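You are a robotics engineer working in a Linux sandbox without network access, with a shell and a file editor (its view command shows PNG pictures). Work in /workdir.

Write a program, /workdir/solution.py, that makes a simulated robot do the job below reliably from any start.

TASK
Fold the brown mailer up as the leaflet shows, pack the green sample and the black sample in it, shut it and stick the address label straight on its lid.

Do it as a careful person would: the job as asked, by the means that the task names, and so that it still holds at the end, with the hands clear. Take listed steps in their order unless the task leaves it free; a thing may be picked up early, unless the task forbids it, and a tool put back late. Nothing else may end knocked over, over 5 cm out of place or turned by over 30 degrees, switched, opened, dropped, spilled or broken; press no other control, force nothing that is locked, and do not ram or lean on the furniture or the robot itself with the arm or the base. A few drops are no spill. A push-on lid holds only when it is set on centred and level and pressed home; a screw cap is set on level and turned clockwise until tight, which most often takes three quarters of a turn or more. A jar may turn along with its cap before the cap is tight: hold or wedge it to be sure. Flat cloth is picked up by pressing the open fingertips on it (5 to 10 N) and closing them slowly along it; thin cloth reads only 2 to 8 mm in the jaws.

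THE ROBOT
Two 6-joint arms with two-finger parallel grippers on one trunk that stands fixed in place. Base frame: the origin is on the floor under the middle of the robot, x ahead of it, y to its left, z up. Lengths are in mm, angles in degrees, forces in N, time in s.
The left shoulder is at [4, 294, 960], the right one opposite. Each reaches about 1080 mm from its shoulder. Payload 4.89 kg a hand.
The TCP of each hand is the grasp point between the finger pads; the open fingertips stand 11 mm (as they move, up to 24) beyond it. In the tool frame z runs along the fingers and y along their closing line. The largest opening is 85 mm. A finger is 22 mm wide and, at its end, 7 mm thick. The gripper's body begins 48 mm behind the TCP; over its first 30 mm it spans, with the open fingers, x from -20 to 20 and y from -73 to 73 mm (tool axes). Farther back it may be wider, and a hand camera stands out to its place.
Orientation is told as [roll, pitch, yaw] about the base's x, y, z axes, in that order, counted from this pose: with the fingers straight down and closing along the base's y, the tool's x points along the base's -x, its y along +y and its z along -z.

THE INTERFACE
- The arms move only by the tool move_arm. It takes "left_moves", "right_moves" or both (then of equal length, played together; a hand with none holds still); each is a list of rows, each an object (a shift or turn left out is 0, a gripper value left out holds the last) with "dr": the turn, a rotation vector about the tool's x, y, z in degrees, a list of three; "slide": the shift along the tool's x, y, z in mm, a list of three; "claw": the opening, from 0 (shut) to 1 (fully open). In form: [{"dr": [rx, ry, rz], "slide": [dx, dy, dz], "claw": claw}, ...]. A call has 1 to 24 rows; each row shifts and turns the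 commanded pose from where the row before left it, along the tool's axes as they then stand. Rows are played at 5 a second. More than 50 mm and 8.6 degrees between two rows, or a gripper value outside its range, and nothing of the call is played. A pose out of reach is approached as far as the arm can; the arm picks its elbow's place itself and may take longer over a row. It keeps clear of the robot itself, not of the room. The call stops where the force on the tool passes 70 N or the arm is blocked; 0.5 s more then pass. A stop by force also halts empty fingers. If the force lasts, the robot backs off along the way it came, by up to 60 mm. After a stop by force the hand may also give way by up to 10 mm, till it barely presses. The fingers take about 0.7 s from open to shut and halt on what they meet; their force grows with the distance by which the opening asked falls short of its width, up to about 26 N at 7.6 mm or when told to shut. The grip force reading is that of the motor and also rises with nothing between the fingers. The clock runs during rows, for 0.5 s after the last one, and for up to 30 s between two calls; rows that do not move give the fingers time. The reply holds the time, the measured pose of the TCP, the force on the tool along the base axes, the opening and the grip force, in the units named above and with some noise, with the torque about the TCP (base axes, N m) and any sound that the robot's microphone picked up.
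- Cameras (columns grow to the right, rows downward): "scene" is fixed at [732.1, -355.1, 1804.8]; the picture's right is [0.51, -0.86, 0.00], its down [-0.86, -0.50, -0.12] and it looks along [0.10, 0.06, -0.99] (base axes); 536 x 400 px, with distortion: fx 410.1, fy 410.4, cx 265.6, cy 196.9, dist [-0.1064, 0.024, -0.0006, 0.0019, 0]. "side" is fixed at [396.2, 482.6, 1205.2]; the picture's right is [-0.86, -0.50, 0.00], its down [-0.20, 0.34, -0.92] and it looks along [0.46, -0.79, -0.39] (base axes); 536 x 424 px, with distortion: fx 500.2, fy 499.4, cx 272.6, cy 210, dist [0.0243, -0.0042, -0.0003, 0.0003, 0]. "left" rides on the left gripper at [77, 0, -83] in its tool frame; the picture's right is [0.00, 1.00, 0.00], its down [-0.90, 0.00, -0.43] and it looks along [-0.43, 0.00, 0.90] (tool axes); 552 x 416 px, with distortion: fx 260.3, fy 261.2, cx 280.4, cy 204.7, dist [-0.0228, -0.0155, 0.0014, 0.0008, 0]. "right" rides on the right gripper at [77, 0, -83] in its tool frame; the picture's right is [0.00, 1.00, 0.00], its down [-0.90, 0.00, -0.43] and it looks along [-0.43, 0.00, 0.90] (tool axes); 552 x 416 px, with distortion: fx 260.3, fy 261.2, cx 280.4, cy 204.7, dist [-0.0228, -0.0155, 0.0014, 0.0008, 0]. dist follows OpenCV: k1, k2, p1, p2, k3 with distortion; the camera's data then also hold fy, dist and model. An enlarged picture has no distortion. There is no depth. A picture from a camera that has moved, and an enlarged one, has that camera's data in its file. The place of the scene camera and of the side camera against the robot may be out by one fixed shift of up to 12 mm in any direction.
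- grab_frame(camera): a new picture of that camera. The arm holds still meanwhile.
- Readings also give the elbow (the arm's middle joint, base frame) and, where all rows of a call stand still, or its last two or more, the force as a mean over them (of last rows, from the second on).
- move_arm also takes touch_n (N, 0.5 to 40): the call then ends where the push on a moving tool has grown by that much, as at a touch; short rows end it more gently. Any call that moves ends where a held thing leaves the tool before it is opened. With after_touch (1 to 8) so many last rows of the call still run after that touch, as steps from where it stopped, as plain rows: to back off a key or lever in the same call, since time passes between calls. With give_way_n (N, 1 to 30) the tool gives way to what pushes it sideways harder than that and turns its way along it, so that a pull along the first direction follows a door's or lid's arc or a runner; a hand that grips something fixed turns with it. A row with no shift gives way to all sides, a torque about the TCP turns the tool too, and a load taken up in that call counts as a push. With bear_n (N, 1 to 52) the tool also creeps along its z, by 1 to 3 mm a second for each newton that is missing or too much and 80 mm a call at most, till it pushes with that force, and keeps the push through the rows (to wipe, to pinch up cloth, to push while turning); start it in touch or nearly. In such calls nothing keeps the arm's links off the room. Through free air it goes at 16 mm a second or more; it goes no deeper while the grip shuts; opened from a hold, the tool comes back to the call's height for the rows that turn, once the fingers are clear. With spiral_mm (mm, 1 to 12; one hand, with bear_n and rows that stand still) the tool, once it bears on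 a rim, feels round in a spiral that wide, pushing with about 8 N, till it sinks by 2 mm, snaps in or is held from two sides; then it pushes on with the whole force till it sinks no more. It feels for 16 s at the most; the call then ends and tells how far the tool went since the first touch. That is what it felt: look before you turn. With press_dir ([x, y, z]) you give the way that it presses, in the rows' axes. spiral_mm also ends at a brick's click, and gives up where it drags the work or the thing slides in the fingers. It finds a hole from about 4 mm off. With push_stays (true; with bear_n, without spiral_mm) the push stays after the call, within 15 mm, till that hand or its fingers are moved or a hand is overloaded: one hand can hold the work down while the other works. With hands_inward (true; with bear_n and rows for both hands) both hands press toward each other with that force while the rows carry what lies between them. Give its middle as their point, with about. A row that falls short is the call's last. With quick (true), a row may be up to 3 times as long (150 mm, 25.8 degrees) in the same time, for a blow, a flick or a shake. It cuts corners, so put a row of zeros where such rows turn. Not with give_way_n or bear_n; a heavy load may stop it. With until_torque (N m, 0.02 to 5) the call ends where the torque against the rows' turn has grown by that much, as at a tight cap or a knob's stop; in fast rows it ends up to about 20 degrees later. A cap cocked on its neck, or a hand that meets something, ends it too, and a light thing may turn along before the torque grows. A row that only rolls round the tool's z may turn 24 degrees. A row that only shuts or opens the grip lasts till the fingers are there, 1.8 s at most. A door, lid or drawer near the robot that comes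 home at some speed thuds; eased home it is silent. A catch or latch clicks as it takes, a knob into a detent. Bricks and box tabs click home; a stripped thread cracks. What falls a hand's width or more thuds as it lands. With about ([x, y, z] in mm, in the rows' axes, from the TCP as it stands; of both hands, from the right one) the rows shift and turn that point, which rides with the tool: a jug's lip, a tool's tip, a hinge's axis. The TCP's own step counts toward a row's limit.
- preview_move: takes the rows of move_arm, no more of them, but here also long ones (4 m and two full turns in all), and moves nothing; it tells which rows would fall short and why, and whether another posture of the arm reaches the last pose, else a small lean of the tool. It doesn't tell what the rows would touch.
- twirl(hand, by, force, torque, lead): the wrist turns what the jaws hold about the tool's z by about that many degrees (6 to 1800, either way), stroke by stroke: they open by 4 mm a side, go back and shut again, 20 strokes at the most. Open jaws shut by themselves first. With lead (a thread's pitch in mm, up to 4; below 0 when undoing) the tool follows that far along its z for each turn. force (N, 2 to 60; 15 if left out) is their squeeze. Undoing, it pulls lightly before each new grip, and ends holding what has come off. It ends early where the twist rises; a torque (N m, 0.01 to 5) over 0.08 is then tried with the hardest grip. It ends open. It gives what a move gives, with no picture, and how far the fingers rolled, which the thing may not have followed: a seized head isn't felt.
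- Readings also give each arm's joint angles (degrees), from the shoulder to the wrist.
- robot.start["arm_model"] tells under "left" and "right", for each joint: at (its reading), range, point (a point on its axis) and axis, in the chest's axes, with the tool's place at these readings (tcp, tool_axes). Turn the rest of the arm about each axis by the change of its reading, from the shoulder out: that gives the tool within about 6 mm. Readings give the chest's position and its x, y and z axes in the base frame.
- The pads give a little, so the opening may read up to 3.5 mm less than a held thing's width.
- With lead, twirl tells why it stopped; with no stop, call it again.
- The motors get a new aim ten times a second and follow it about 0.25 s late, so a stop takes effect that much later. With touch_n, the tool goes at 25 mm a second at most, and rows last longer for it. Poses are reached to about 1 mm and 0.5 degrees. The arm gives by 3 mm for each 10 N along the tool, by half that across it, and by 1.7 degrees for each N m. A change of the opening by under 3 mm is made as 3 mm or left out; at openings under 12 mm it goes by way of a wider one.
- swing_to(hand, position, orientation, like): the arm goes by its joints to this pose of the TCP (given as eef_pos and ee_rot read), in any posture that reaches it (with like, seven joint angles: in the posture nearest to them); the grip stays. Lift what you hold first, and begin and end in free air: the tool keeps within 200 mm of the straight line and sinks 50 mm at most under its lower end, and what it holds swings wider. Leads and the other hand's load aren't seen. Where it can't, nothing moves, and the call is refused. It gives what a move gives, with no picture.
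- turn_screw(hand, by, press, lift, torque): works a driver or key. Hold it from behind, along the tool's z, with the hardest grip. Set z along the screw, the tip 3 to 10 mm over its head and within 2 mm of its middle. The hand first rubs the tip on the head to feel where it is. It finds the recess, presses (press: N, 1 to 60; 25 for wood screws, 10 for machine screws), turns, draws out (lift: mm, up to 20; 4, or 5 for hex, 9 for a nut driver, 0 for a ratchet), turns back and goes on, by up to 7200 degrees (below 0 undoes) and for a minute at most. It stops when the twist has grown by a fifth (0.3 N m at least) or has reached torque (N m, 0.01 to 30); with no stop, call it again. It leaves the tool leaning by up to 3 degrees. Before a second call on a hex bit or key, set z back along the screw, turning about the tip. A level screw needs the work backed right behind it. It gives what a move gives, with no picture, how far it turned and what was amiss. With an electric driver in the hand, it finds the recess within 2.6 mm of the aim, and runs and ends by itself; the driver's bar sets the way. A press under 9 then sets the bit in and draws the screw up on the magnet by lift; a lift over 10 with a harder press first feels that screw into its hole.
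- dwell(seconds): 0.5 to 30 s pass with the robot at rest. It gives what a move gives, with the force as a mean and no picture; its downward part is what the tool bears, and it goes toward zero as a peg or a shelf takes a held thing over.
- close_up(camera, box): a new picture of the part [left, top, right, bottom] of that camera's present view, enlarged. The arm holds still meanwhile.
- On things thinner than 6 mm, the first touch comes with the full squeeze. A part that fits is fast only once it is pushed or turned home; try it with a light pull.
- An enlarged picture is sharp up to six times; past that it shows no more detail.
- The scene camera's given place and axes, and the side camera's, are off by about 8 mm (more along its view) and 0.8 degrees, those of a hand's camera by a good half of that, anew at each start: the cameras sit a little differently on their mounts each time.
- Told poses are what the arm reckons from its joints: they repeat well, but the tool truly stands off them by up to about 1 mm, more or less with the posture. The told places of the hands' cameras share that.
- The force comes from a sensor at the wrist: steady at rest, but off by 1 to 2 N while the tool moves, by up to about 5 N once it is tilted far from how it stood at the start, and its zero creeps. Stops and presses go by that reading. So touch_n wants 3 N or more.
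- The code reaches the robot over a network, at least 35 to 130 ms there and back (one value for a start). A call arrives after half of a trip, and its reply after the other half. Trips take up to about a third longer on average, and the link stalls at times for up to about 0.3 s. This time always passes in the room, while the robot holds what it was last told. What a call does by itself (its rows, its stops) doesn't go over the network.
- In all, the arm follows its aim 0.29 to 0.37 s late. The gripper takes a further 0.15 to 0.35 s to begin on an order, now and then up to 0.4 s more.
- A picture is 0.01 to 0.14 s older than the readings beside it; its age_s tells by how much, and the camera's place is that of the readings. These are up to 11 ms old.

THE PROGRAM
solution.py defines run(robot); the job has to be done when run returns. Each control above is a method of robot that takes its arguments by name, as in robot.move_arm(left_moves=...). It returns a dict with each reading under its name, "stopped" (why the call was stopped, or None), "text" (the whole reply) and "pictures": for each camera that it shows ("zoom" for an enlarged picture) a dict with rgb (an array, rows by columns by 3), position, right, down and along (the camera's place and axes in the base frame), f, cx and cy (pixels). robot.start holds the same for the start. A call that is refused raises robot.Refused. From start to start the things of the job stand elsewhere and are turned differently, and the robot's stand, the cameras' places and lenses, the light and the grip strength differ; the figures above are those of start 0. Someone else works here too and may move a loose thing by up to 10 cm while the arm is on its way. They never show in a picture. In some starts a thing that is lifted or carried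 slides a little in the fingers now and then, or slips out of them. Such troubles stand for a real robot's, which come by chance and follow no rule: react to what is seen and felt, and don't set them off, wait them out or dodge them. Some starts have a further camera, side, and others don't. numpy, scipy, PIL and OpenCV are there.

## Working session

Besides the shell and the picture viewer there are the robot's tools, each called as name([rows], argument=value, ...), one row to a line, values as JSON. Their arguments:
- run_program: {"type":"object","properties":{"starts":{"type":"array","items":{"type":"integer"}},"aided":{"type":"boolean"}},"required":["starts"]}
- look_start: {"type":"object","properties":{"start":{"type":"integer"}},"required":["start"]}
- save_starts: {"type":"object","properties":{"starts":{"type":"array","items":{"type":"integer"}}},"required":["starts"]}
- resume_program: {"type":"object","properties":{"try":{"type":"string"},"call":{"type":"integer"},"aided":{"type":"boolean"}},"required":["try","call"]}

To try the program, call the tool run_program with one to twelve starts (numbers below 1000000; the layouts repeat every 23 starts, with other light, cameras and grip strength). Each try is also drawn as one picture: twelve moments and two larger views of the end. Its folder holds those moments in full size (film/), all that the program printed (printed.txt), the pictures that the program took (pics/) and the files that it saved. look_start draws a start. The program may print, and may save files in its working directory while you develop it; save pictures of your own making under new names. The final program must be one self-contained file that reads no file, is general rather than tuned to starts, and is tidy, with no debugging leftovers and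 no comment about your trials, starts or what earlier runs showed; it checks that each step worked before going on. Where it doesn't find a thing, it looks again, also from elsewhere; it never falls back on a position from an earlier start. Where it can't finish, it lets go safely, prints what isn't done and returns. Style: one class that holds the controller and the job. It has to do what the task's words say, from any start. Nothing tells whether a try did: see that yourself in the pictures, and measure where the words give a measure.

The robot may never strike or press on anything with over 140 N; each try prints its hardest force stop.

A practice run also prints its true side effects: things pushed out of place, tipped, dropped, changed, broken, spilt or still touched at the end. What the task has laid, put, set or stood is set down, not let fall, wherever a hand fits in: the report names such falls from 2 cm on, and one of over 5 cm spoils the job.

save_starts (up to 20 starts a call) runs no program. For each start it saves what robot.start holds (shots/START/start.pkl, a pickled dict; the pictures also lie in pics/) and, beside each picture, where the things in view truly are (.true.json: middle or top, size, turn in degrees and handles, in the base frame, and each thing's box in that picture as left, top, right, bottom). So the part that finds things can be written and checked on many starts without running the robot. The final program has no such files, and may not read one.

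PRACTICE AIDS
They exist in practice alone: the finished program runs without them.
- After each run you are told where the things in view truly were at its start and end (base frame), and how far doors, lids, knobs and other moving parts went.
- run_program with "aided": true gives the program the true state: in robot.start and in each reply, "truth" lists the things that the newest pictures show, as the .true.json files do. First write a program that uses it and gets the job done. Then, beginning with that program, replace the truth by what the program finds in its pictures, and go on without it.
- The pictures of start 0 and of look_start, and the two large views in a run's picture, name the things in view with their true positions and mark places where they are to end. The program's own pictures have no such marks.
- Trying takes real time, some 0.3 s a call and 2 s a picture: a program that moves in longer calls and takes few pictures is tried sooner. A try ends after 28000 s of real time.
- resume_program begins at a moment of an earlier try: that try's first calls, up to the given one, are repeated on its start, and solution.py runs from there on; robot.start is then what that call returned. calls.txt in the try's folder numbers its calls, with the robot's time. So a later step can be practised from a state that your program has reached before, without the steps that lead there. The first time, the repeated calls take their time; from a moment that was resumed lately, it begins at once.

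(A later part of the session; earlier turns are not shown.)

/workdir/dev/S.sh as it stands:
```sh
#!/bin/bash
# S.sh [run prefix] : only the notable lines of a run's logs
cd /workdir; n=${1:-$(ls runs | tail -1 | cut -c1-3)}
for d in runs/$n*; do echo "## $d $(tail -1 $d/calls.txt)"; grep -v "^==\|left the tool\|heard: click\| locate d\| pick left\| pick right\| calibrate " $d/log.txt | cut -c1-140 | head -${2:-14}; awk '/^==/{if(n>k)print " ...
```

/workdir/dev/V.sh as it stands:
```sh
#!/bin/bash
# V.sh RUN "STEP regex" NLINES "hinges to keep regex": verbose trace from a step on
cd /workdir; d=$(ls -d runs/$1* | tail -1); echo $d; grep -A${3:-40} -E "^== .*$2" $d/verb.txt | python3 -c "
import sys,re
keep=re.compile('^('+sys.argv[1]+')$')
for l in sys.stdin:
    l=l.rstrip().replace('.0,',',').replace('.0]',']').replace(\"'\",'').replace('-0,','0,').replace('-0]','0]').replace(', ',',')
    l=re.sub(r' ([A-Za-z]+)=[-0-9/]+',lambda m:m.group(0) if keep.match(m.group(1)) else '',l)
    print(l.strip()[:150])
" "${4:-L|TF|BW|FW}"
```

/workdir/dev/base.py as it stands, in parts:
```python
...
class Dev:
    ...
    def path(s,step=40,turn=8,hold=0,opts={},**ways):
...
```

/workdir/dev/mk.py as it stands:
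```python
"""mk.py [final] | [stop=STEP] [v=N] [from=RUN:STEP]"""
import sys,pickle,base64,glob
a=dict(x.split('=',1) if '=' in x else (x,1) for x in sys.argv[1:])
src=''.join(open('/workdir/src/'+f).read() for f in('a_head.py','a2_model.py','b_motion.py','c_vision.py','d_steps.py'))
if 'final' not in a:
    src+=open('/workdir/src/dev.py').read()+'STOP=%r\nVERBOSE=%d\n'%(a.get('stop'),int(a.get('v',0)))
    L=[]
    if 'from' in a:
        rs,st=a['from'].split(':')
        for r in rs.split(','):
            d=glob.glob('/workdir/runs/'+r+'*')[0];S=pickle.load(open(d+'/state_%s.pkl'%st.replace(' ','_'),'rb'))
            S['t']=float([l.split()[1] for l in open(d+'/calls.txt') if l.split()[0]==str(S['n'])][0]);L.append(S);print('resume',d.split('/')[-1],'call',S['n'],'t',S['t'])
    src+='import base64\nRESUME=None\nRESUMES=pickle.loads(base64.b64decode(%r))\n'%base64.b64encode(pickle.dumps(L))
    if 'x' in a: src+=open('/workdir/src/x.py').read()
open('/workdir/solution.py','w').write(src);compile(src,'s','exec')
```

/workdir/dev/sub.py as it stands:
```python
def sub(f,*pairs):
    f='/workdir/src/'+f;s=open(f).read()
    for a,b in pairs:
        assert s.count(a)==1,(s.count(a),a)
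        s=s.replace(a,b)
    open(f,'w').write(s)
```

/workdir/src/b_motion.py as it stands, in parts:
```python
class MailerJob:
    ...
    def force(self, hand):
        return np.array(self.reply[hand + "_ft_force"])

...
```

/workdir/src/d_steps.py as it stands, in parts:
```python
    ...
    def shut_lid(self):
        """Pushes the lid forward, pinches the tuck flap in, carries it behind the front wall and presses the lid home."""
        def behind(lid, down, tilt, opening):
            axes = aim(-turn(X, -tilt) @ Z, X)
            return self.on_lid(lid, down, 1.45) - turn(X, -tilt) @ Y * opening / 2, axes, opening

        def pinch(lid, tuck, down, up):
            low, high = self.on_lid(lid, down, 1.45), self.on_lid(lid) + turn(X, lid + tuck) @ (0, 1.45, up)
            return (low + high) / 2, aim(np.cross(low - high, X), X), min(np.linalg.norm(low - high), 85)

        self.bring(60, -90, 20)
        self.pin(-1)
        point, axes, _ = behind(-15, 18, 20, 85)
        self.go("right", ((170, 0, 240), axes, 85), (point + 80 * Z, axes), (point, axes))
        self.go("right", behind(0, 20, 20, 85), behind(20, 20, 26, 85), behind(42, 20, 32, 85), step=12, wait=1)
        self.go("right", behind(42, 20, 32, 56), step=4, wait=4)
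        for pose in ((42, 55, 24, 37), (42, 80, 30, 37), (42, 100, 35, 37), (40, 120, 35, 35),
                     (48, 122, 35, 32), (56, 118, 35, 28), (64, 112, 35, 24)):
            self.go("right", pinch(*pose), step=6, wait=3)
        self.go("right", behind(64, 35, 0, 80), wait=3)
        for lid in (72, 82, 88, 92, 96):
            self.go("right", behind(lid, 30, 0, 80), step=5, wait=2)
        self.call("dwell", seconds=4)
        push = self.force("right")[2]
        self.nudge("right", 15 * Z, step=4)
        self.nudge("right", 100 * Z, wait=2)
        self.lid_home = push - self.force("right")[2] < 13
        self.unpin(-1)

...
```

resume_program(try="056_start61", call=431, aided=true)

```text
start 61: the program ran to its end; ended at 818 s after 62 calls; force stops 0; side effects: none; picture: runs/059_start61/film.png
truly, at the start (base frame, mm): brown mailer middle [723.0, -459.0, 731.0], turned -101.0 degrees; green sample middle [676.0, -246.0, 738.0], turned 6.0 degrees; brown mailer inside top [727.0, -459.0, 733.0], turned -101.0 degrees; black sample middle [705.0, -75.0, 738.0], turned -22.0 degrees; address label middle [760.0, -758.0, 806.0], turned -73.0 degrees; brown mailer right front ear middle [636.0, -541.0, 731.0], turned to -0.0 degrees (shut 90.0, open 0.0); brown mailer front wall middle [654.0, -445.0, 731.0], turned to 0.0 degrees (shut 90.0, open 0.0); brown mailer right inner wall middle [689.0, -633.0, 731.0], turned to -0.0 degrees (shut 90.0, open 0.0); brown mailer right wall top middle [695.0, -602.0, 731.0], turned to -0.0 degrees (shut 90.0, open 0.0); brown mailer right outer wall middle [701.0, -569.0, 731.0], turned to -0.0 degrees (shut 90.0, open 0.0); brown mailer left inner wall middle [758.0,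 -284.0, 731.0], turned to -0.0 degrees (shut 90.0, open 0.0); brown mailer left front ear middle [674.0, -349.0, 731.0], turned to -0.0 degrees (shut 90.0, open 0.0)
truly, at the end (base frame, mm): black sample middle [662.0, -152.0, 758.0], turned -94.0 degrees; address label middle [760.0, -758.0, 806.0], turned -73.0 degrees; brown mailer right wall top middle [658.0, -232.0, 790.0], turned to 92.6 degrees (shut 90.0, open 0.0); brown mailer left wall top middle [667.0, -71.0, 790.0], turned to 94.0 degrees (shut 90.0, open 0.0); brown mailer right outer wall middle [658.0, -235.0, 761.0], turned to 89.5 degrees (shut 90.0, open 0.0); brown mailer right inner wall middle [658.0, -228.0, 762.0], turned to 86.7 degrees (shut 90.0, open 0.0); brown mailer right lid wing middle [661.0, -222.0, 768.0], turned to 95.0 degrees (shut 90.0, open 0.0); brown mailer left outer wall middle [668.0, -68.0, 761.0], turned to 89.5 degrees (shut 90.0, open 0.0); brown mailer left inner wall middle [667.0, -75.0, 761.0], turned to 85.3 degrees (shut 90.0, open 0.0); brown mailer left lid wing middle [669.0, -82.0, 768.0], turned to 95.9 degrees (shut 90.0, open 0.0); brown mailer front wall middle [621.0, -149.0, 761.0], turned to 89.3 degrees (shut 90.0, open 0.0); brown mailer tuck flap middle [624.0, -149.0, 761.0], turned to 88.1 degrees (shut 90.0, open 0.0); brown mailer lid middle [663.0, -152.0, 789.0], turned to 91.5 degrees (shut 90.0, open 0.0); brown mailer back wall middle [704.0, -154.0, 761.0], turned to 91.1 degrees (shut 90.0, open 0.0)
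truly, parts that move: brown mailer right front ear turns from 90 (shut) to 0 (open) degrees: -0 at the start, -0 to 89.3 on the way, 89.3 at the end; brown mailer front wall turns from 90 (shut) to 0 (open) degrees: 0 at the start, 0 to 90.4 on the way, 89.3 at the end; brown mailer right inner wall turns from 90 (shut) to 0 (open) degrees: -0 at the start, -0 to 86.7 on the way, 86.7 at the end; brown mailer right wall top turns from 90 (shut) to 0 (open) degrees: -0 at the start, -0 to 92.9 on the way, 92.6 at the end; brown mailer right outer wall turns from 90 (shut) to 0 (open) degrees: -0 at the start, -0 to 90.1 on the way, 89.5 at the end; brown mailer left inner wall turns from 90 (shut) to 0 (open) degrees: -0 at the start, -0 to 85.3 on the way, 85.3 at the end; brown mailer left front ear turns from 90 (shut) to 0 (open) degrees: -0 at the start, -0 to 89.3 on the way, 89.3 at the end; brown mailer right lid wing turns from 90 (shut) to 0 (open) degrees: 95.1 at the start, 95 to 95.1 on the way, 95 at the end
```

```bash
cd /workdir; dev/V.sh 059 "tuck flap" 70 "L|TF" | cut -c1-110
```

```text
runs/059_start61
== #435 t716 tuck flap
#436 {l: [0,0,0]} [0,85.2] [661 -152 731 y-92 t0]
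#440 {l: [0,0,0]} [0,85.2] [661 -152 731 y-92 t0]
#441 {l: [0,0,0]} [0,2.9] [661 -152 731 y-92 t0]
#442 {r: [1,-1,0]} [55.9,2.9] [661 -152 732 y-92 t0]
#446 {r: [0,-1,0]} [55.9,2.9] [661 -152 731 y-92 t0]
#447 {r: [-2,1,27]} [58.3,2.9] [661 -152 732 y-92 t0]
#448 {r: [-4,-1,33]} [60,2.9] [661 -152 732 y-92 t0]
#449 {l: [-2,1,0]} [60,2.9] [662 -152 732 y-93 t0] TF=49
#450 {l: [-2,1,0]} [60,2.9] [662 -152 732 y-93 t0] L=-6 TF=73
#451 {l: [-1,2,1]} [60,3.1] [662 -152 732 y-93 t0] L=-7 TF=97
#453 {l: [1,1,0]} [60,3.1] [663 -152 732 y-93 t0] TF=54
#454 {l: [1,1,0]} [60,30] [663 -152 732 y-93 t1] TF=54
#455 {l: [1,1,0]} [60,30] [663 -152 732 y-93 t0] TF=54
#456 text: stopped in row 4 (right hand): the held thing left the tool; the commanded pose is now the measured
#456 {r: [0,-1,0]} [54.8,30] [663 -152 731 y-93 t0] TF=54
#457 {r: [0,0,0]} [54.8,30] [663 -152 731 y-93 t0] TF=54
#458 {r: [0,-2,-1],l: [0,0,0]} [0,0] [663 -152 731 y-93 t0] TF=54
#461 t757 locate d65 y-152 yaw-93.0 err(-0.4 -0.4 -0.0) m0.97 TF=57/54
== #461 t757 shut the lid
#462 {l: [0,0,0]} [0,55.9] [663 -152 731 y-93 t0] TF=54
#466 {l: [0,0,1]} [0,55.9] [663 -152 731 y-93 t0] TF=54
#467 {l: [-2,0,23]} [0,58.8] [663 -152 731 y-93 t0] TF=54
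#468 {l: [-2,0,32]} [0,60] [663 -152 732 y-93 t0] TF=54
#469 {r: [-1,-2,0]} [85.2,60] [663 -152 732 y-93 t0] TF=54
#470 {r: [2,-2,3]} [85.2,59.5] [663 -152 731 y-93 t0] L=36 TF=54
#471 {r: [0,-1,3]} [56.9,60] [662 -152 731 y-93 t0] L=37 TF=54
#472 {r: [2,0,1]} [56.9,60] [662 -152 731 y-93 t0] L=36 TF=60
#473 {r: [0,0,2]} [53.5,60] [662 -152 731 y-93 t0] L=39 TF=79
#474 {r: [-2,-2,2]} [48.4,60] [663 -152 731 y-93 t0] L=39 TF=100
#475 {r: [0,-1,1]} [38.4,60] [663 -152 731 y-93 t0] L=35 TF=117
#476 {r: [1,0,4]} [36.4,60] [663 -152 731 y-93 t0] L=40 TF=120
#477 {r: [-1,-2,6]} [36.8,60] [663 -152 731 y-93 t0] L=48 TF=116
#478 {r: [0,0,4]} [36.4,60] [663 -152 731 y-93 t0] L=56 TF=112
#479 {r: [5,0,2]} [81.6,60.4] [663 -152 731 y-93 t0] L=56 TF=109
#480 {r: [4,0,3]} [81.6,60.4] [662 -152 731 y-93 t0] L=65 TF=107
#481 {r: [1,-1,3]} [80.8,60.4] [662 -152 731 y-93 t0] L=76 TF=101
#482 {r: [0,-1,3]} [80.8,60.4] [662 -152 731 y-93 t0] L=83 TF=96
#483 {r: [1,-1,4]} [80.8,60.4] [662 -152 731 y-93 t0] L=87 TF=93
#484 {r: [1,-1,4]} [81.1,60.4] [662 -152 731 y-93 t0] L=92 TF=88
#486 {r: [0,0,-1]} [80.4,60.4] [663 -152 732 y-93 t0] L=92 TF=88
#487 {r: [0,0,0]} [80.4,60.4] [663 -152 732 y-93 t0] L=92 TF=88
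#488 text: stopped in row 4 (left hand): the held thing left the tool; the commanded pose is now the measured 
#488 {l: [-1,0,0]} [80.4,60] [663 -152 731 y-93 t0] L=92 TF=88
#489 {l: [0,0,0]} [80.4,55.9] [663 -152 731 y-93 t0] L=92 TF=88
#490 {r: [0,-2,-1],l: [0,0,0]} [0,0] [663 -152 731 y-93 t0] L=92 TF=88
#493 t818 locate d65 y-152 yaw-93.5 err(-0.4 -0.5 -0.5) m1.00 L=93/92 TF=88/88
The mailer is folded,packed,shut and labelled.
```

```bash
cd /workdir && python3 - <<'EOF'
import sys; sys.path.insert(0,'dev')
from sub import sub
sub('d_steps.py',("(72, 82, 88, 92, 96)","(72, 82, 88, 93, 98)"),("""self.force("right")[2] < 13""","""self.force("right")[2] < 15"""))
EOF
python3 dev/mk.py
```

```text
(no output)
```

run_program(starts=[63,64,66,67,68,69,57,76], aided=true)

```text
start 63: the program ran to its end; ended at 774 s after 488 calls; force stops 0; side effects: none; picture: runs/060_start63/film.png
truly, at the start (base frame, mm): brown mailer middle [738.0, -375.0, 731.0], turned -111.0 degrees; green sample middle [809.0, -106.0, 738.0], turned -87.0 degrees; brown mailer inside top [742.0, -376.0, 733.0], turned -111.0 degrees; black sample middle [692.0, -13.0, 738.0], turned 30.0 degrees; address label middle [836.0, -619.0, 806.0], turned -122.0 degrees; brown mailer right inner wall middle [675.0, -541.0, 731.0], turned to -0.0 degrees (shut 90.0, open 0.0); brown mailer right wall top middle [686.0, -511.0, 731.0], turned to -0.0 degrees (shut 90.0, open 0.0); brown mailer right front ear middle [639.0, -441.0, 731.0], turned to -0.0 degrees (shut 90.0, open 0.0); brown mailer right outer wall middle [698.0, -480.0, 731.0], turned to -0.0 degrees (shut 90.0, open 0.0); brown mailer right back ear middle [768.0, -491.0, 731.0], turned to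 0.0 degrees (shut 90.0, open 0.0); brown mailer front wall middle [672.0, -350.0, 731.0], turned to 0.0 degrees (shut 90.0, open 0.0); brown mailer right lid wing middle [835.0, -512.0, 731.0], turned to 0.0 degrees (shut 90.0, open 0.0); brown mailer left front ear middle [709.0, -259.0, 731.0], turned to -0.0 degrees (shut 90.0, open 0.0); brown mailer back wall middle [805.0, -400.0, 731.0], turned to -0.0 degrees (shut 90.0, open 0.0); brown mailer left inner wall middle [802.0, -209.0, 731.0], turned to -0.0 degrees (shut 90.0, open 0.0)
truly, at the end (base frame, mm): brown mailer middle [661.0, -151.0, 731.0], turned -91.0 degrees; green sample middle [660.0, -150.0, 741.0], turned -90.0 degrees; brown mailer inside top [665.0, -151.0, 733.0], turned -91.0 degrees; black sample middle [661.0, -151.0, 758.0], turned -91.0 degrees; address label middle [664.0, -171.0, 790.0], turned -91.0 degrees; brown mailer right wall top middle [661.0, -231.0, 790.0], turned to 91.4 degrees (shut 90.0, open 0.0); brown mailer left wall top middle [662.0, -71.0, 791.0], turned to 86.5 degrees (shut 90.0, open 0.0); brown mailer right front ear middle [636.0, -231.0, 759.0], turned to 89.3 degrees (shut 90.0, open 0.0); brown mailer left front ear middle [638.0, -71.0, 759.0], turned to 89.3 degrees (shut 90.0, open 0.0); brown mailer right outer wall middle [661.0, -234.0, 761.0], turned to 89.5 degrees (shut 90.0, open 0.0); brown mailer left outer wall middle [662.0, -67.0, 761.0], turned to 89.5 degrees (shut 90.0, open 0.0); brown mailer right inner wall middle [661.0, -227.0, 762.0], turned to 87.9 degrees (shut 90.0, open 0.0); brown mailer right lid wing middle [663.0, -221.0, 768.0], turned to 95.2 degrees (shut 90.0, open 0.0); brown mailer left inner wall middle [662.0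, -74.0, 762.0], turned to 92.8 degrees (shut 90.0, open 0.0); brown mailer left lid wing middle [665.0, -81.0, 768.0], turned to 96.1 degrees (shut 90.0, open 0.0); brown mailer right back ear middle [684.0, -231.0, 759.0], turned to 89.3 degrees (shut 90.0, open 0.0)
truly, parts that move: brown mailer right inner wall turns from 90 (shut) to 0 (open) degrees: -0 at the start, -0 to 109.9 on the way, 87.9 at the end; brown mailer right wall top turns from 90 (shut) to 0 (open) degrees: -0 at the start, -0 to 100 on the way, 91.4 at the end; brown mailer right front ear turns from 90 (shut) to 0 (open) degrees: -0 at the start, -18.1 to 156.8 on the way, 89.3 at the end; brown mailer right outer wall turns from 90 (shut) to 0 (open) degrees: -0 at the start, -0.2 to 90.5 on the way, 89.5 at the end; brown mailer right back ear turns from 90 (shut) to 0 (open) degrees: 0 at the start, -22.4 to 154.4 on the way, 89.3 at the end; brown mailer front wall turns from 90 (shut) to 0 (open) degrees: 0 at the start, 0 to 144.7 on the way, 89.1 at the end; brown mailer right lid wing turns from 90 (shut) to 0 (open) degrees: 0 at the start, 0 to 167 on the way, 95.2 at the end; brown mailer left front ear turns from 90 (shut) to 0 (open) degrees: -0 at the start, -18.1 to 155 on the way, 89.3 at the end

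start 64: the program ran to its end; ended at 759 s after 486 calls; force stops 0; side effects: none; picture: runs/060_start64/film.png
truly, at the start (base frame, mm): brown mailer middle [692.0, -381.0, 731.0], turned -98.0 degrees; green sample middle [773.0, -3.0, 738.0], turned 119.0 degrees; brown mailer inside top [696.0, -382.0, 733.0], turned -98.0 degrees; black sample middle [900.0, -126.0, 738.0], turned -124.0 degrees; address label middle [728.0, -676.0, 806.0], turned -61.0 degrees; brown mailer left inner wall middle [717.0, -205.0, 731.0], turned to -0.0 degrees (shut 90.0, open 0.0); brown mailer left front ear middle [638.0, -275.0, 731.0], turned to -0.0 degrees (shut 90.0, open 0.0); brown mailer left wall top middle [713.0, -237.0, 731.0], turned to -0.0 degrees (shut 90.0, open 0.0); brown mailer right front ear middle [610.0, -468.0, 731.0], turned to -0.0 degrees (shut 90.0, open 0.0); brown mailer left outer wall middle [708.0, -269.0, 731.0], turned to -0.0 degrees (shut 90.0, open 0.0); brown mailer right inner wall middle [667.0, -557.0, 731.0], turned to -0.0 degrees (shut 90.0, open 0.0); brown mailer right wall top middle [672.0, -526.0, 731.0], turned to -0.0 degrees (shut 90.0, open 0.0); brown mailer right outer wall middle [676.0, -493.0, 731.0], turned to -0.0 degrees (shut 90.0, open 0.0); brown mailer front wall middle [622.0, -371.0, 731.0], turned to 0.0 degrees (shut 90.0, open 0.0); brown mailer left back ear middle [775.0, -294.0, 731.0], turned to 0.0 degrees (shut 90.0, open 0.0); label feeder middle [784.0, -646.0, 767.0], turned -61.0 degrees
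truly, at the end (base frame, mm): brown mailer middle [666.0, -150.0, 731.0], turned -91.0 degrees; green sample middle [665.0, -150.0, 741.0], turned 88.0 degrees; brown mailer inside top [670.0, -150.0, 733.0], turned -91.0 degrees; black sample middle [665.0, -149.0, 758.0], turned 88.0 degrees; address label middle [667.0, -170.0, 790.0], turned -92.0 degrees; brown mailer right wall top middle [664.0, -230.0, 790.0], turned to 92.2 degrees (shut 90.0, open 0.0); brown mailer left wall top middle [668.0, -69.0, 790.0], turned to 93.3 degrees (shut 90.0, open 0.0); brown mailer left front ear middle [644.0, -69.0, 759.0], turned to 89.3 degrees (shut 90.0, open 0.0); brown mailer right front ear middle [640.0, -229.0, 759.0], turned to 89.3 degrees (shut 90.0, open 0.0); brown mailer right outer wall middle [664.0, -233.0, 761.0], turned to 89.5 degrees (shut 90.0, open 0.0); brown mailer left outer wall middle [668.0, -66.0, 761.0], turned to 89.5 degrees (shut 90.0, open 0.0); brown mailer right inner wall middle [664.0, -226.0, 762.0], turned to 87.1 degrees (shut 90.0, open 0.0); brown mailer left inner wall middle [668.0, -73.0, 761.0], turned to 86.0 degrees (shut 90.0, open 0.0); brown mailer right lid wing middle [667.0, -220.0, 768.0], turned to 95.6 degrees (shut 90.0, open 0.0); brown mailer left lid wing middle [670.0, -80.0, 768.0], turned to 95.4 degrees (shut 90.0, open 0.0); brown mailer right back ear middle [688.0, -230.0, 759.0], turned to 89.3 degrees (shut 90.0, open 0.0)
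truly, parts that move: brown mailer left inner wall turns from 90 (shut) to 0 (open) degrees: -0 at the start, -0 to 109.3 on the way, 86 at the end; brown mailer left front ear turns from 90 (shut) to 0 (open) degrees: -0 at the start, -21 to 157.3 on the way, 89.3 at the end; brown mailer left wall top turns from 90 (shut) to 0 (open) degrees: -0 at the start, -0 to 99.3 on the way, 93.3 at the end; brown mailer right front ear turns from 90 (shut) to 0 (open) degrees: -0 at the start, -21 to 156.7 on the way, 89.3 at the end; brown mailer left outer wall turns from 90 (shut) to 0 (open) degrees: -0 at the start, -0.3 to 90.5 on the way, 89.5 at the end; brown mailer right inner wall turns from 90 (shut) to 0 (open) degrees: -0 at the start, -0 to 109.6 on the way, 87.1 at the end; brown mailer right wall top turns from 90 (shut) to 0 (open) degrees: -0 at the start, -0 to 100 on the way, 92.2 at the end; brown mailer right outer wall turns from 90 (shut) to 0 (open) degrees: -0 at the start, -0.2 to 90.5 on the way, 89.5 at the end

start 66: the program ran to its end; ended at 792 s after 487 calls; force stops 0; side effects: none; picture: runs/060_start66/film.png
truly, at the start (base frame, mm): brown mailer middle [719.0, -304.0, 731.0], turned -103.0 degrees; green sample middle [843.0, 79.0, 738.0], turned -107.0 degrees; brown mailer inside top [723.0, -305.0, 733.0], turned -103.0 degrees; black sample middle [900.0, -104.0, 738.0], turned -148.0 degrees; address label middle [788.0, -671.0, 806.0], turned -68.0 degrees; brown mailer right front ear middle [630.0, -384.0, 731.0], turned to -0.0 degrees (shut 90.0, open 0.0); brown mailer front wall middle [650.0, -289.0, 731.0], turned to 0.0 degrees (shut 90.0, open 0.0); brown mailer right wall top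 middle [686.0, -447.0, 731.0], turned to -0.0 degrees (shut 90.0, open 0.0); brown mailer right outer wall middle [694.0, -415.0, 731.0], turned to -0.0 degrees (shut 90.0, open 0.0); brown mailer right inner wall middle [679.0, -478.0, 731.0], turned to -0.0 degrees (shut 90.0, open 0.0); brown mailer left front ear middle [673.0, -194.0, 731.0], turned to -0.0 degrees (shut 90.0, open 0.0); brown mailer right back ear middle [765.0, -415.0, 731.0], turned to 0.0 degrees (shut 90.0, open 0.0); brown mailer back wall middle [788.0, -320.0, 731.0], turned to -0.0 degrees (shut 90.0, open 0.0); brown mailer left outer wall middle [744.0, -194.0, 731.0], turned to -0.0 degrees (shut 90.0, open 0.0); brown mailer left inner wall middle [759.0, -131.0, 731.0], turned to -0.0 degrees (shut 90.0, open 0.0); brown mailer right lid wing middle [834.0, -426.0, 731.0], turned to 0.0 degrees (shut 90.0, open 0.0)
truly, at the end (base frame, mm): brown mailer middle [661.0, -152.0, 731.0], turned -91.0 degrees; green sample middle [658.0, -151.0, 741.0], turned 88.0 degrees; brown mailer inside top [665.0, -152.0, 733.0], turned -91.0 degrees; black sample middle [662.0, -153.0, 758.0], turned 89.0 degrees; address label middle [662.0, -174.0, 790.0], turned -93.0 degrees; brown mailer right wall top middle [659.0, -232.0, 790.0], turned to 92.1 degrees (shut 90.0, open 0.0); brown mailer left wall top middle [663.0, -71.0, 791.0], turned to 89.7 degrees (shut 90.0, open 0.0); brown mailer right front ear middle [635.0, -231.0, 759.0], turned to 89.3 degrees (shut 90.0, open 0.0); brown mailer left front ear middle [639.0, -71.0, 759.0], turned to 89.3 degrees (shut 90.0, open 0.0); brown mailer right outer wall middle [659.0, -235.0, 761.0], turned to 89.5 degrees (shut 90.0, open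 0.0); brown mailer right inner wall middle [659.0, -228.0, 762.0], turned to 87.2 degrees (shut 90.0, open 0.0); brown mailer right lid wing middle [661.0, -221.0, 768.0], turned to 96.5 degrees (shut 90.0, open 0.0); brown mailer left outer wall middle [663.0, -68.0, 761.0], turned to 89.5 degrees (shut 90.0, open 0.0); brown mailer left inner wall middle [663.0, -75.0, 762.0], turned to 89.6 degrees (shut 90.0, open 0.0); brown mailer left lid wing middle [665.0, -82.0, 768.0], turned to 96.5 degrees (shut 90.0, open 0.0); brown mailer right back ear middle [682.0, -232.0, 759.0], turned to 89.3 degrees (shut 90.0, open 0.0)
truly, parts that move: brown mailer right front ear turns from 90 (shut) to 0 (open) degrees: -0 at the start, -19.4 to 160.7 on the way, 89.3 at the end; brown mailer front wall turns from 90 (shut) to 0 (open) degrees: 0 at the start, 0 to 145.2 on the way, 89.1 at the end; brown mailer right wall top turns from 90 (shut) to 0 (open) degrees: -0 at the start, -0 to 100 on the way, 92.1 at the end; brown mailer right outer wall turns from 90 (shut) to 0 (open) degrees: -0 at the start, -0.2 to 90.5 on the way, 89.5 at the end; brown mailer right inner wall turns from 90 (shut) to 0 (open) degrees: -0 at the start, -0 to 109.3 on the way, 87.2 at the end; brown mailer left front ear turns from 90 (shut) to 0 (open) degrees: -0 at the start, -19.4 to 159.1 on the way, 89.3 at the end; brown mailer right back ear turns from 90 (shut) to 0 (open) degrees: 0 at the start, -16.1 to 151.9 on the way, 89.3 at the end; brown mailer back wall turns from 90 (shut) to 0 (open) degrees: -0 at the start, -0.2 to 143.6 on the way, 91.3 at the end

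start 67: the program ran to its end; ended at 870 s after 543 calls; force stops 0; side effects: none; picture: runs/060_start67/film.png
truly, at the start (base frame, mm): brown mailer middle [757.0, -318.0, 731.0], turned -72.0 degrees; green sample middle [891.0, -32.0, 738.0], turned 10.0 degrees; brown mailer inside top [761.0, -317.0, 733.0], turned -72.0 degrees; black sample middle [960.0, -127.0, 738.0], turned 152.0 degrees; address label middle [886.0, -549.0, 806.0], turned -112.0 degrees; brown mailer front wall middle [690.0, -340.0, 731.0], turned to 0.0 degrees (shut 90.0, open 0.0); brown mailer left inner wall middle [701.0, -149.0, 731.0], turned to -0.0 degrees (shut 90.0, open 0.0); brown mailer right front ear middle [722.0, -432.0, 731.0], turned to -0.0 degrees (shut 90.0, open 0.0); brown mailer left wall top middle [711.0, -179.0, 731.0], turned to -0.0 degrees (shut 90.0, open 0.0); brown mailer left front ear middle [661.0, -247.0, 731.0], turned to -0.0 degrees (shut 90.0, open 0.0); brown mailer left outer wall middle [722.0, -211.0, 731.0], turned to -0.0 degrees (shut 90.0, open 0.0); brown mailer right outer wall middle [793.0, -425.0, 731.0], turned to -0.0 degrees (shut 90.0, open 0.0); brown mailer right wall top middle [803.0, -456.0, 731.0], turned to -0.0 degrees (shut 90.0, open 0.0)
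truly, at the end (base frame, mm): brown mailer middle [712.0, -151.0, 731.0], turned -91.0 degrees; green sample middle [714.0, -151.0, 741.0], turned -90.0 degrees; brown mailer inside top [716.0, -152.0, 733.0], turned -91.0 degrees; black sample middle [710.0, -151.0, 758.0], turned -90.0 degrees; address label middle [711.0, -170.0, 790.0], turned -91.0 degrees; brown mailer right wall top middle [712.0, -232.0, 791.0], turned to 90.3 degrees (shut 90.0, open 0.0); brown mailer left wall top middle [713.0, -71.0, 791.0], turned to 88.6 degrees (shut 90.0, open 0.0); brown mailer right front ear middle [687.0, -231.0, 759.0], turned to 89.3 degrees (shut 90.0, open 0.0); brown mailer left front ear middle [689.0, -71.0, 759.0], turned to 89.3 degrees (shut 90.0, open 0.0); brown mailer right outer wall middle [712.0, -235.0, 761.0], turned to 89.5 degrees (shut 90.0, open 0.0); brown mailer left outer wall middle [713.0, -68.0, 761.0], turned to 89.5 degrees (shut 90.0, open 0.0); brown mailer right inner wall middle [712.0, -228.0, 762.0], turned to 89.0 degrees (shut 90.0, open 0.0); brown mailer right lid wing middle [714.0, -222.0, 768.0], turned to 95.3 degrees (shut 90.0, open 0.0); brown mailer left inner wall middle [713.0, -75.0, 762.0], turned to 90.7 degrees (shut 90.0, open 0.0); brown mailer left lid wing middle [715.0, -81.0, 768.0], turned to 95.4 degrees (shut 90.0, open 0.0); brown mailer right back ear middle [735.0, -232.0, 759.0], turned to 89.3 degrees (shut 90.0, open 0.0)
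truly, parts that move: brown mailer front wall turns from 90 (shut) to 0 (open) degrees: 0 at the start, 0 to 146.8 on the way, 89.1 at the end; brown mailer left inner wall turns from 90 (shut) to 0 (open) degrees: -0 at the start, -0 to 109.2 on the way, 90.7 at the end; brown mailer right front ear turns from 90 (shut) to 0 (open) degrees: -0 at the start, -23.7 to 158.9 on the way, 89.3 at the end; brown mailer left wall top turns from 90 (shut) to 0 (open) degrees: -0 at the start, -0.1 to 99.4 on the way, 88.6 at the end; brown mailer left front ear turns from 90 (shut) to 0 (open) degrees: -0 at the start, -23.7 to 159.1 on the way, 89.3 at the end; brown mailer left outer wall turns from 90 (shut) to 0 (open) degrees: -0 at the start, -0.2 to 90.4 on the way, 89.5 at the end; brown mailer right outer wall turns from 90 (shut) to 0 (open) degrees: -0 at the start, -0.2 to 90.9 on the way, 89.5 at the end; brown mailer right wall top turns from 90 (shut) to 0 (open) degrees: -0 at the start, -0 to 100 on the way, 90.3 at the end

start 68: the program ran to its end; ended at 792 s after 496 calls; force stops 0; side effects: none; picture: runs/060_start68/film.png
truly, at the start (base frame, mm): brown mailer middle [757.0, -310.0, 731.0], turned -113.0 degrees; green sample middle [784.0, 19.0, 738.0], turned 168.0 degrees; brown mailer inside top [760.0, -312.0, 733.0], turned -113.0 degrees; black sample middle [886.0, -68.0, 738.0], turned -62.0 degrees; address label middle [666.0, -687.0, 806.0], turned -110.0 degrees; brown mailer right inner wall middle [686.0, -474.0, 731.0], turned to -0.0 degrees (shut 90.0, open 0.0); label feeder middle [725.0, -709.0, 767.0], turned -110.0 degrees; brown mailer right wall top middle [699.0, -444.0, 731.0], turned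 to -0.0 degrees (shut 90.0, open 0.0); brown mailer right outer wall middle [712.0, -414.0, 731.0], turned to -0.0 degrees (shut 90.0, open 0.0); brown mailer right front ear middle [654.0, -373.0, 731.0], turned to -0.0 degrees (shut 90.0, open 0.0); brown mailer right back ear middle [781.0, -427.0, 731.0], turned to 0.0 degrees (shut 90.0, open 0.0); brown mailer right lid wing middle [848.0, -451.0, 731.0], turned to 0.0 degrees (shut 90.0, open 0.0); brown mailer front wall middle [692.0, -282.0, 731.0], turned to 0.0 degrees (shut 90.0, open 0.0); brown mailer back wall middle [822.0, -338.0, 731.0], turned to -0.0 degrees (shut 90.0, open 0.0); brown mailer left front ear middle [732.0, -193.0, 731.0], turned to -0.0 degrees (shut 90.0, open 0.0); brown mailer lid middle [886.0, -366.0, 731.0], turned to -0.0 degrees (shut 90.0, open 0.0)
truly, at the end (base frame, mm): brown mailer middle [662.0, -149.0, 731.0], turned -92.0 degrees; green sample middle [660.0, -149.0, 741.0], turned 88.0 degrees; brown mailer inside top [666.0, -149.0, 733.0], turned -92.0 degrees; black sample middle [660.0, -149.0, 758.0], turned -92.0 degrees; address label middle [662.0, -169.0, 790.0], turned -92.0 degrees; brown mailer right wall top middle [659.0, -229.0, 790.0], turned to 92.3 degrees (shut 90.0, open 0.0); brown mailer left wall top middle [664.0, -69.0, 791.0], turned to 89.4 degrees (shut 90.0, open 0.0); brown mailer right front ear middle [635.0, -228.0, 759.0], turned to 89.3 degrees (shut 90.0, open 0.0); brown mailer left front ear middle [640.0, -68.0, 759.0], turned to 89.3 degrees (shut 90.0, open 0.0); brown mailer right outer wall middle [659.0, -232.0, 761.0], turned to 89.5 degrees (shut 90.0, open 0.0); brown mailer left outer wall middle [664.0, -65.0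, 761.0], turned to 89.5 degrees (shut 90.0, open 0.0); brown mailer right inner wall middle [659.0, -225.0, 762.0], turned to 87.0 degrees (shut 90.0, open 0.0); brown mailer right lid wing middle [662.0, -219.0, 768.0], turned to 95.0 degrees (shut 90.0, open 0.0); brown mailer left inner wall middle [664.0, -72.0, 762.0], turned to 89.9 degrees (shut 90.0, open 0.0); brown mailer left lid wing middle [666.0, -79.0, 768.0], turned to 96.0 degrees (shut 90.0, open 0.0); brown mailer right back ear middle [683.0, -230.0, 759.0], turned to 89.3 degrees (shut 90.0, open 0.0)
truly, parts that move: brown mailer right inner wall turns from 90 (shut) to 0 (open) degrees: -0 at the start, -0 to 108.8 on the way, 87 at the end; brown mailer right wall top turns from 90 (shut) to 0 (open) degrees: -0 at the start, -0 to 100 on the way, 92.3 at the end; brown mailer right outer wall turns from 90 (shut) to 0 (open) degrees: -0 at the start, -0.2 to 90.5 on the way, 89.5 at the end; brown mailer right front ear turns from 90 (shut) to 0 (open) degrees: -0 at the start, -17.4 to 157.9 on the way, 89.3 at the end; brown mailer right back ear turns from 90 (shut) to 0 (open) degrees: 0 at the start, -16.5 to 153.9 on the way, 89.3 at the end; brown mailer right lid wing turns from 90 (shut) to 0 (open) degrees: 0 at the start, 0 to 166.6 on the way, 95 at the end; brown mailer front wall turns from 90 (shut) to 0 (open) degrees: 0 at the start, 0 to 144.5 on the way, 89.1 at the end; brown mailer back wall turns from 90 (shut) to 0 (open) degrees: -0 at the start, -0.2 to 143.8 on the way, 91.3 at the end

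start 69: the program ran to its end; ended at 172 s after 136 calls; force stops 0; side effects: ml mailer on the floor; picture: runs/060_start69/film.png
truly, at the start (base frame, mm): brown mailer middle [731.0, -270.0, 731.0], turned -95.0 degrees; green sample middle [933.0, 70.0, 738.0], turned 49.0 degrees; brown mailer inside top [735.0, -270.0, 733.0], turned -95.0 degrees; black sample middle [907.0, -84.0, 738.0], turned -73.0 degrees; address label middle [939.0, -631.0, 806.0], turned -89.0 degrees; brown mailer right inner wall middle [715.0, -447.0, 731.0], turned to -0.0 degrees (shut 90.0, open 0.0); brown mailer right wall top middle [718.0, -415.0, 731.0], turned to -0.0 degrees (shut 90.0, open 0.0); brown mailer right front ear middle [653.0, -361.0, 731.0], turned to -0.0 degrees (shut 90.0, open 0.0); brown mailer right outer wall middle [721.0, -383.0, 731.0], turned to -0.0 degrees (shut 90.0, open 0.0); brown mailer right back ear middle [791.0, -373.0, 731.0], turned to 0.0 degrees (shut 90.0, open 0.0); brown mailer left inner wall middle [747.0, -93.0, 731.0], turned to -0.0 degrees (shut 90.0, open 0.0); brown mailer left front ear middle [671.0, -167.0, 731.0], turned to -0.0 degrees (shut 90.0, open 0.0); brown mailer front wall middle [661.0, -264.0, 731.0], turned to -0.0 degrees (shut 90.0, open 0.0); brown mailer left wall top middle [744.0, -125.0, 731.0], turned to -0.0 degrees (shut 90.0, open 0.0); brown mailer left outer wall middle [741.0, -158.0, 731.0], turned to -0.0 degrees (shut 90.0, open 0.0); brown mailer right lid wing middle [862.0, -375.0, 731.0], turned to 0.0 degrees (shut 90.0, open 0.0)
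truly, at the end (base frame, mm): brown mailer middle [382.0, -325.0, 2.0], turned -64.0 degrees; green sample middle [807.0, 109.0, 738.0], turned 0.0 degrees; brown mailer inside top [378.0, -327.0, 0.0], turned -64.0 degrees; black sample middle [910.0, 109.0, 738.0], turned 0.0 degrees; address label middle [939.0, -631.0, 806.0], turned -89.0 degrees
truly, parts that move: brown mailer right inner wall turns from 90 (shut) to 0 (open) degrees: -0 at the start, -0 to -0 on the way, 0 at the end; brown mailer right wall top turns from 90 (shut) to 0 (open) degrees: -0 at the start, -0 to -0 on the way, 0 at the end; brown mailer right front ear turns from 90 (shut) to 0 (open) degrees: -0 at the start, -0 to -0 on the way, 0 at the end; brown mailer right outer wall turns from 90 (shut) to 0 (open) degrees: -0 at the start, -0.5 to -0 on the way, -0.5 at the end; brown mailer right back ear turns from 90 (shut) to 0 (open) degrees: 0 at the start, 0 to 0 on the way, 0 at the end; brown mailer left inner wall turns from 90 (shut) to 0 (open) degrees: -0 at the start, -0 to -0 on the way, 0 at the end; brown mailer left front ear turns from 90 (shut) to 0 (open) degrees: -0 at the start, -0 to -0 on the way, 0 at the end; brown mailer front wall turns from 90 (shut) to 0 (open) degrees: -0 at the start, -0 to -0 on the way, 0 at the end

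start 57: the program ran to its end; ended at 820 s after 506 calls; force stops 0; side effects: none; picture: runs/060_start57/film.png
truly, at the start (base frame, mm): brown mailer middle [754.0, -308.0, 731.0], turned -82.0 degrees; green sample middle [649.0, -127.0, 738.0], turned 98.0 degrees; brown mailer inside top [757.0, -308.0, 733.0], turned -82.0 degrees; black sample middle [887.0, -84.0, 738.0], turned -21.0 degrees; address label middle [742.0, -653.0, 806.0], turned -73.0 degrees; brown mailer left inner wall middle [728.0, -133.0, 731.0], turned to -0.0 degrees (shut 90.0, open 0.0); brown mailer left wall top middle [732.0, -164.0, 731.0], turned to -0.0 degrees (shut 90.0, open 0.0); brown mailer left front ear middle [671.0, -222.0, 731.0], turned to -0.0 degrees (shut 90.0, open 0.0); brown mailer left outer wall middle [737.0, -197.0, 731.0], turned to -0.0 degrees (shut 90.0, open 0.0); brown mailer right front ear middle [699.0, -415.0, 731.0], turned to -0.0 degrees (shut 90.0, open 0.0); brown mailer front wall middle [684.0, -319.0, 731.0], turned to 0.0 degrees (shut 90.0, open 0.0); brown mailer left back ear middle [808.0, -202.0, 731.0], turned to 0.0 degrees (shut 90.0, open 0.0)
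truly, at the end (base frame, mm): brown mailer middle [669.0, -151.0, 731.0], turned -91.0 degrees; green sample middle [670.0, -152.0, 741.0], turned 89.0 degrees; brown mailer inside top [673.0, -151.0, 733.0], turned -91.0 degrees; black sample middle [667.0, -151.0, 758.0], turned -91.0 degrees; address label middle [671.0, -173.0, 790.0], turned -91.0 degrees; brown mailer right wall top middle [668.0, -231.0, 791.0], turned to 90.2 degrees (shut 90.0, open 0.0); brown mailer left wall top middle [670.0, -71.0, 790.0], turned to 91.6 degrees (shut 90.0, open 0.0); brown mailer right front ear middle [643.0, -231.0, 759.0], turned to 89.3 degrees (shut 90.0, open 0.0); brown mailer left front ear middle [646.0, -70.0, 759.0], turned to 89.3 degrees (shut 90.0, open 0.0); brown mailer right outer wall middle [668.0, -234.0, 761.0], turned to 89.5 degrees (shut 90.0, open 0.0); brown mailer left outer wall middle [670.0, -67.0, 761.0], turned to 89.5 degrees (shut 90.0, open 0.0); brown mailer right inner wall middle [668.0, -227.0, 762.0], turned to 89.1 degrees (shut 90.0, open 0.0); brown mailer right lid wing middle [670.0, -221.0, 768.0], turned to 94.9 degrees (shut 90.0, open 0.0); brown mailer left inner wall middle [670.0, -74.0, 762.0], turned to 87.7 degrees (shut 90.0, open 0.0); brown mailer left lid wing middle [672.0, -81.0, 768.0], turned to 96.6 degrees (shut 90.0, open 0.0); brown mailer right back ear middle [691.0, -231.0, 759.0], turned to 89.3 degrees (shut 90.0, open 0.0)
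truly, parts that move: brown mailer left inner wall turns from 90 (shut) to 0 (open) degrees: -0 at the start, -0 to 109.9 on the way, 87.7 at the end; brown mailer left wall top turns from 90 (shut) to 0 (open) degrees: -0 at the start, -0 to 100 on the way, 91.6 at the end; brown mailer left front ear turns from 90 (shut) to 0 (open) degrees: -0 at the start, -23.7 to 154.8 on the way, 89.3 at the end; brown mailer left outer wall turns from 90 (shut) to 0 (open) degrees: -0 at the start, -0.2 to 90.5 on the way, 89.5 at the end; brown mailer right front ear turns from 90 (shut) to 0 (open) degrees: -0 at the start, -23.7 to 155.9 on the way, 89.3 at the end; brown mailer front wall turns from 90 (shut) to 0 (open) degrees: 0 at the start, 0 to 146.8 on the way, 89.1 at the end; brown mailer left back ear turns from 90 (shut) to 0 (open) degrees: 0 at the start, -14.4 to 153 on the way, 89.3 at the end; brown mailer right outer wall turns from 90 (shut) to 0 (open) degrees: -0 at the start, -0.2 to 90.5 on the way, 89.5 at the end

start 76: the program ran to its end; ended at 762 s after 487 calls; force stops 0; side effects: none; picture: runs/060_start76/film.png
truly, at the start (base frame, mm): brown mailer middle [767.0, -244.0, 731.0], turned 94.0 degrees; green sample middle [772.0, 64.0, 738.0], turned -127.0 degrees; brown mailer inside top [763.0, -244.0, 733.0], turned 94.0 degrees; black sample middle [960.0, 65.0, 738.0], turned 86.0 degrees; address label middle [754.0, -678.0, 806.0], turned -103.0 degrees; brown mailer left lid wing middle [635.0, -347.0, 731.0], turned to 0.0 degrees (shut 90.0, open 0.0); brown mailer left back ear middle [705.0, -346.0, 731.0], turned to 0.0 degrees (shut 90.0, open 0.0); brown mailer left inner wall middle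 [780.0, -421.0, 731.0], turned to -0.0 degrees (shut 90.0, open 0.0); brown mailer tuck flap middle [561.0, -259.0, 731.0], turned to -0.0 degrees (shut 90.0, open 0.0); brown mailer left wall top middle [778.0, -389.0, 731.0], turned to -0.0 degrees (shut 90.0, open 0.0); brown mailer right inner wall middle [754.0, -66.0, 731.0], turned to -0.0 degrees (shut 90.0, open 0.0); brown mailer lid middle [627.0, -254.0, 731.0], turned to -0.0 degrees (shut 90.0, open 0.0); brown mailer right lid wing middle [621.0, -161.0, 731.0], turned to 0.0 degrees (shut 90.0, open 0.0); brown mailer left outer wall middle [775.0, -356.0, 731.0], turned to -0.0 degrees (shut 90.0, open 0.0); brown mailer right wall top middle [756.0, -98.0, 731.0], turned to -0.0 degrees (shut 90.0, open 0.0); brown mailer right back ear middle [691.0, -151.0, 731.0], turned to 0.0 degrees (shut 90.0, open 0.0)
truly, at the end (base frame, mm): brown mailer middle [664.0, -149.0, 731.0], turned -90.0 degrees; green sample middle [664.0, -149.0, 741.0], turned 90.0 degrees; brown mailer inside top [668.0, -149.0, 733.0], turned -90.0 degrees; black sample middle [662.0, -148.0, 758.0], turned 91.0 degrees; address label middle [665.0, -167.0, 790.0], turned -90.0 degrees; brown mailer right wall top middle [664.0, -230.0, 791.0], turned to 89.9 degrees (shut 90.0, open 0.0); brown mailer left wall top middle [663.0, -69.0, 790.0], turned to 94.3 degrees (shut 90.0, open 0.0); brown mailer right front ear middle [640.0, -230.0, 759.0], turned to 89.3 degrees (shut 90.0, open 0.0); brown mailer left front ear middle [639.0, -69.0, 759.0], turned to 89.3 degrees (shut 90.0, open 0.0); brown mailer right outer wall middle [664.0, -233.0, 761.0], turned to 89.5 degrees (shut 90.0, open 0.0); brown mailer left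 outer wall middle [663.0, -66.0, 761.0], turned to 89.5 degrees (shut 90.0, open 0.0); brown mailer right inner wall middle [664.0, -226.0, 762.0], turned to 89.4 degrees (shut 90.0, open 0.0); brown mailer left inner wall middle [663.0, -73.0, 761.0], turned to 85.0 degrees (shut 90.0, open 0.0); brown mailer right lid wing middle [666.0, -219.0, 768.0], turned to 95.7 degrees (shut 90.0, open 0.0); brown mailer left lid wing middle [666.0, -79.0, 768.0], turned to 95.5 degrees (shut 90.0, open 0.0); brown mailer right back ear middle [687.0, -229.0, 759.0], turned to 89.3 degrees (shut 90.0, open 0.0)
truly, parts that move: brown mailer left lid wing turns from 90 (shut) to 0 (open) degrees: 0 at the start, 0 to 167.4 on the way, 95.5 at the end; brown mailer left back ear turns from 90 (shut) to 0 (open) degrees: 0 at the start, -20 to 153.3 on the way, 89.3 at the end; brown mailer left inner wall turns from 90 (shut) to 0 (open) degrees: -0 at the start, -0 to 99.5 on the way, 85 at the end; brown mailer tuck flap turns from 90 (shut) to 0 (open) degrees: -0 at the start, -0 to 119.6 on the way, 88.1 at the end; brown mailer left wall top turns from 90 (shut) to 0 (open) degrees: -0 at the start, -0 to 99.3 on the way, 94.3 at the end; brown mailer right inner wall turns from 90 (shut) to 0 (open) degrees: -0 at the start, -0 to 109.5 on the way, 89.4 at the end; brown mailer lid turns from 90 (shut) to 0 (open) degrees: -0 at the start, -7.4 to 91.5 on the way, 91.5 at the end; brown mailer right lid wing turns from 90 (shut) to 0 (open) degrees: 0 at the start, 0 to 167.9 on the way, 95.7 at the end
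```

```bash
cd /workdir && dev/S.sh
```

```text
## runs/060_start57 506 820.4 s close_up
  #481 hanging label err(1.4 -0.2 -0.3) twist -0.6 pitch 35 m1.00
  #506 LABEL at u,v [22.2  2.8] skew -0.0
The mailer is folded, packed, shut and labelled.
## runs/060_start63 488 774.2 s close_up
  #463 hanging label err(1.0 -0.5 -0.3) twist -0.6 pitch 35 m1.00
  #488 LABEL at u,v [20.3  2.5] skew -0.0
The mailer is folded, packed, shut and labelled.
## runs/060_start64 486 759.4 s close_up
  #461 hanging label err(0.8 -0.7 -0.6) twist -1.0 pitch 35 m1.00
  #486 LABEL at u,v [20.8  0.7] skew -0.7
The mailer is folded, packed, shut and labelled.
## runs/060_start66 487 792.0 s close_up
  #462 hanging label err(-0.8 0.2 -0.0) twist 0.7 pitch 34 m1.00
  #487 LABEL at u,v [22.3  1.1] skew -2.4
The mailer is folded, packed, shut and labelled.
## runs/060_start67 543 870.0 s close_up
Moving the mailer: the blank didn't follow the fingers
Moving the mailer: the blank didn't follow the fingers
  #518 hanging label err(0.4 0.6 -0.1) twist -0.7 pitch 34 m1.00
  #543 LABEL at u,v [18.1 -1.6] skew -0.2
The mailer is folded, packed, shut and labelled.
   retried: == #50 t69 lay the blank out 4
## runs/060_start68 496 791.9 s close_up
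  #27 pick FAILED m0.00 err(63.4 68.3 11.1)
Moving the green sample aside: the green sample has been moved
  #471 hanging label err(0.9 -0.4 -1.3) twist -0.4 pitch 34 m1.00
  #496 LABEL at u,v [20.3  1.4] skew -0.3
The mailer is folded, packed, shut and labelled.
## runs/060_start69 136 172.0 s move_arm
Moving the mailer: the blank didn't follow the fingers
Moving the mailer: the blank didn't follow the fingers
    #97 text: heard: thud, thud
Laying the blank out: the mailer isn't to be made out
Laying the blank out: the mailer isn't to be made out
Laying the blank out: the mailer isn't to be made out
Laying the blank out: the mailer isn't to be made out
Giving up: Laying the blank out failed four times. Not done: lay the blank out.
## runs/060_start76 487 761.7 s close_up
  #462 hanging label err(1.5 -0.4 -0.4) twist -0.7 pitch 35 m1.00
  #487 LABEL at u,v [18.5  1.3] skew -0.4
The mailer is folded, packed, shut and labelled.
23:30:02
```

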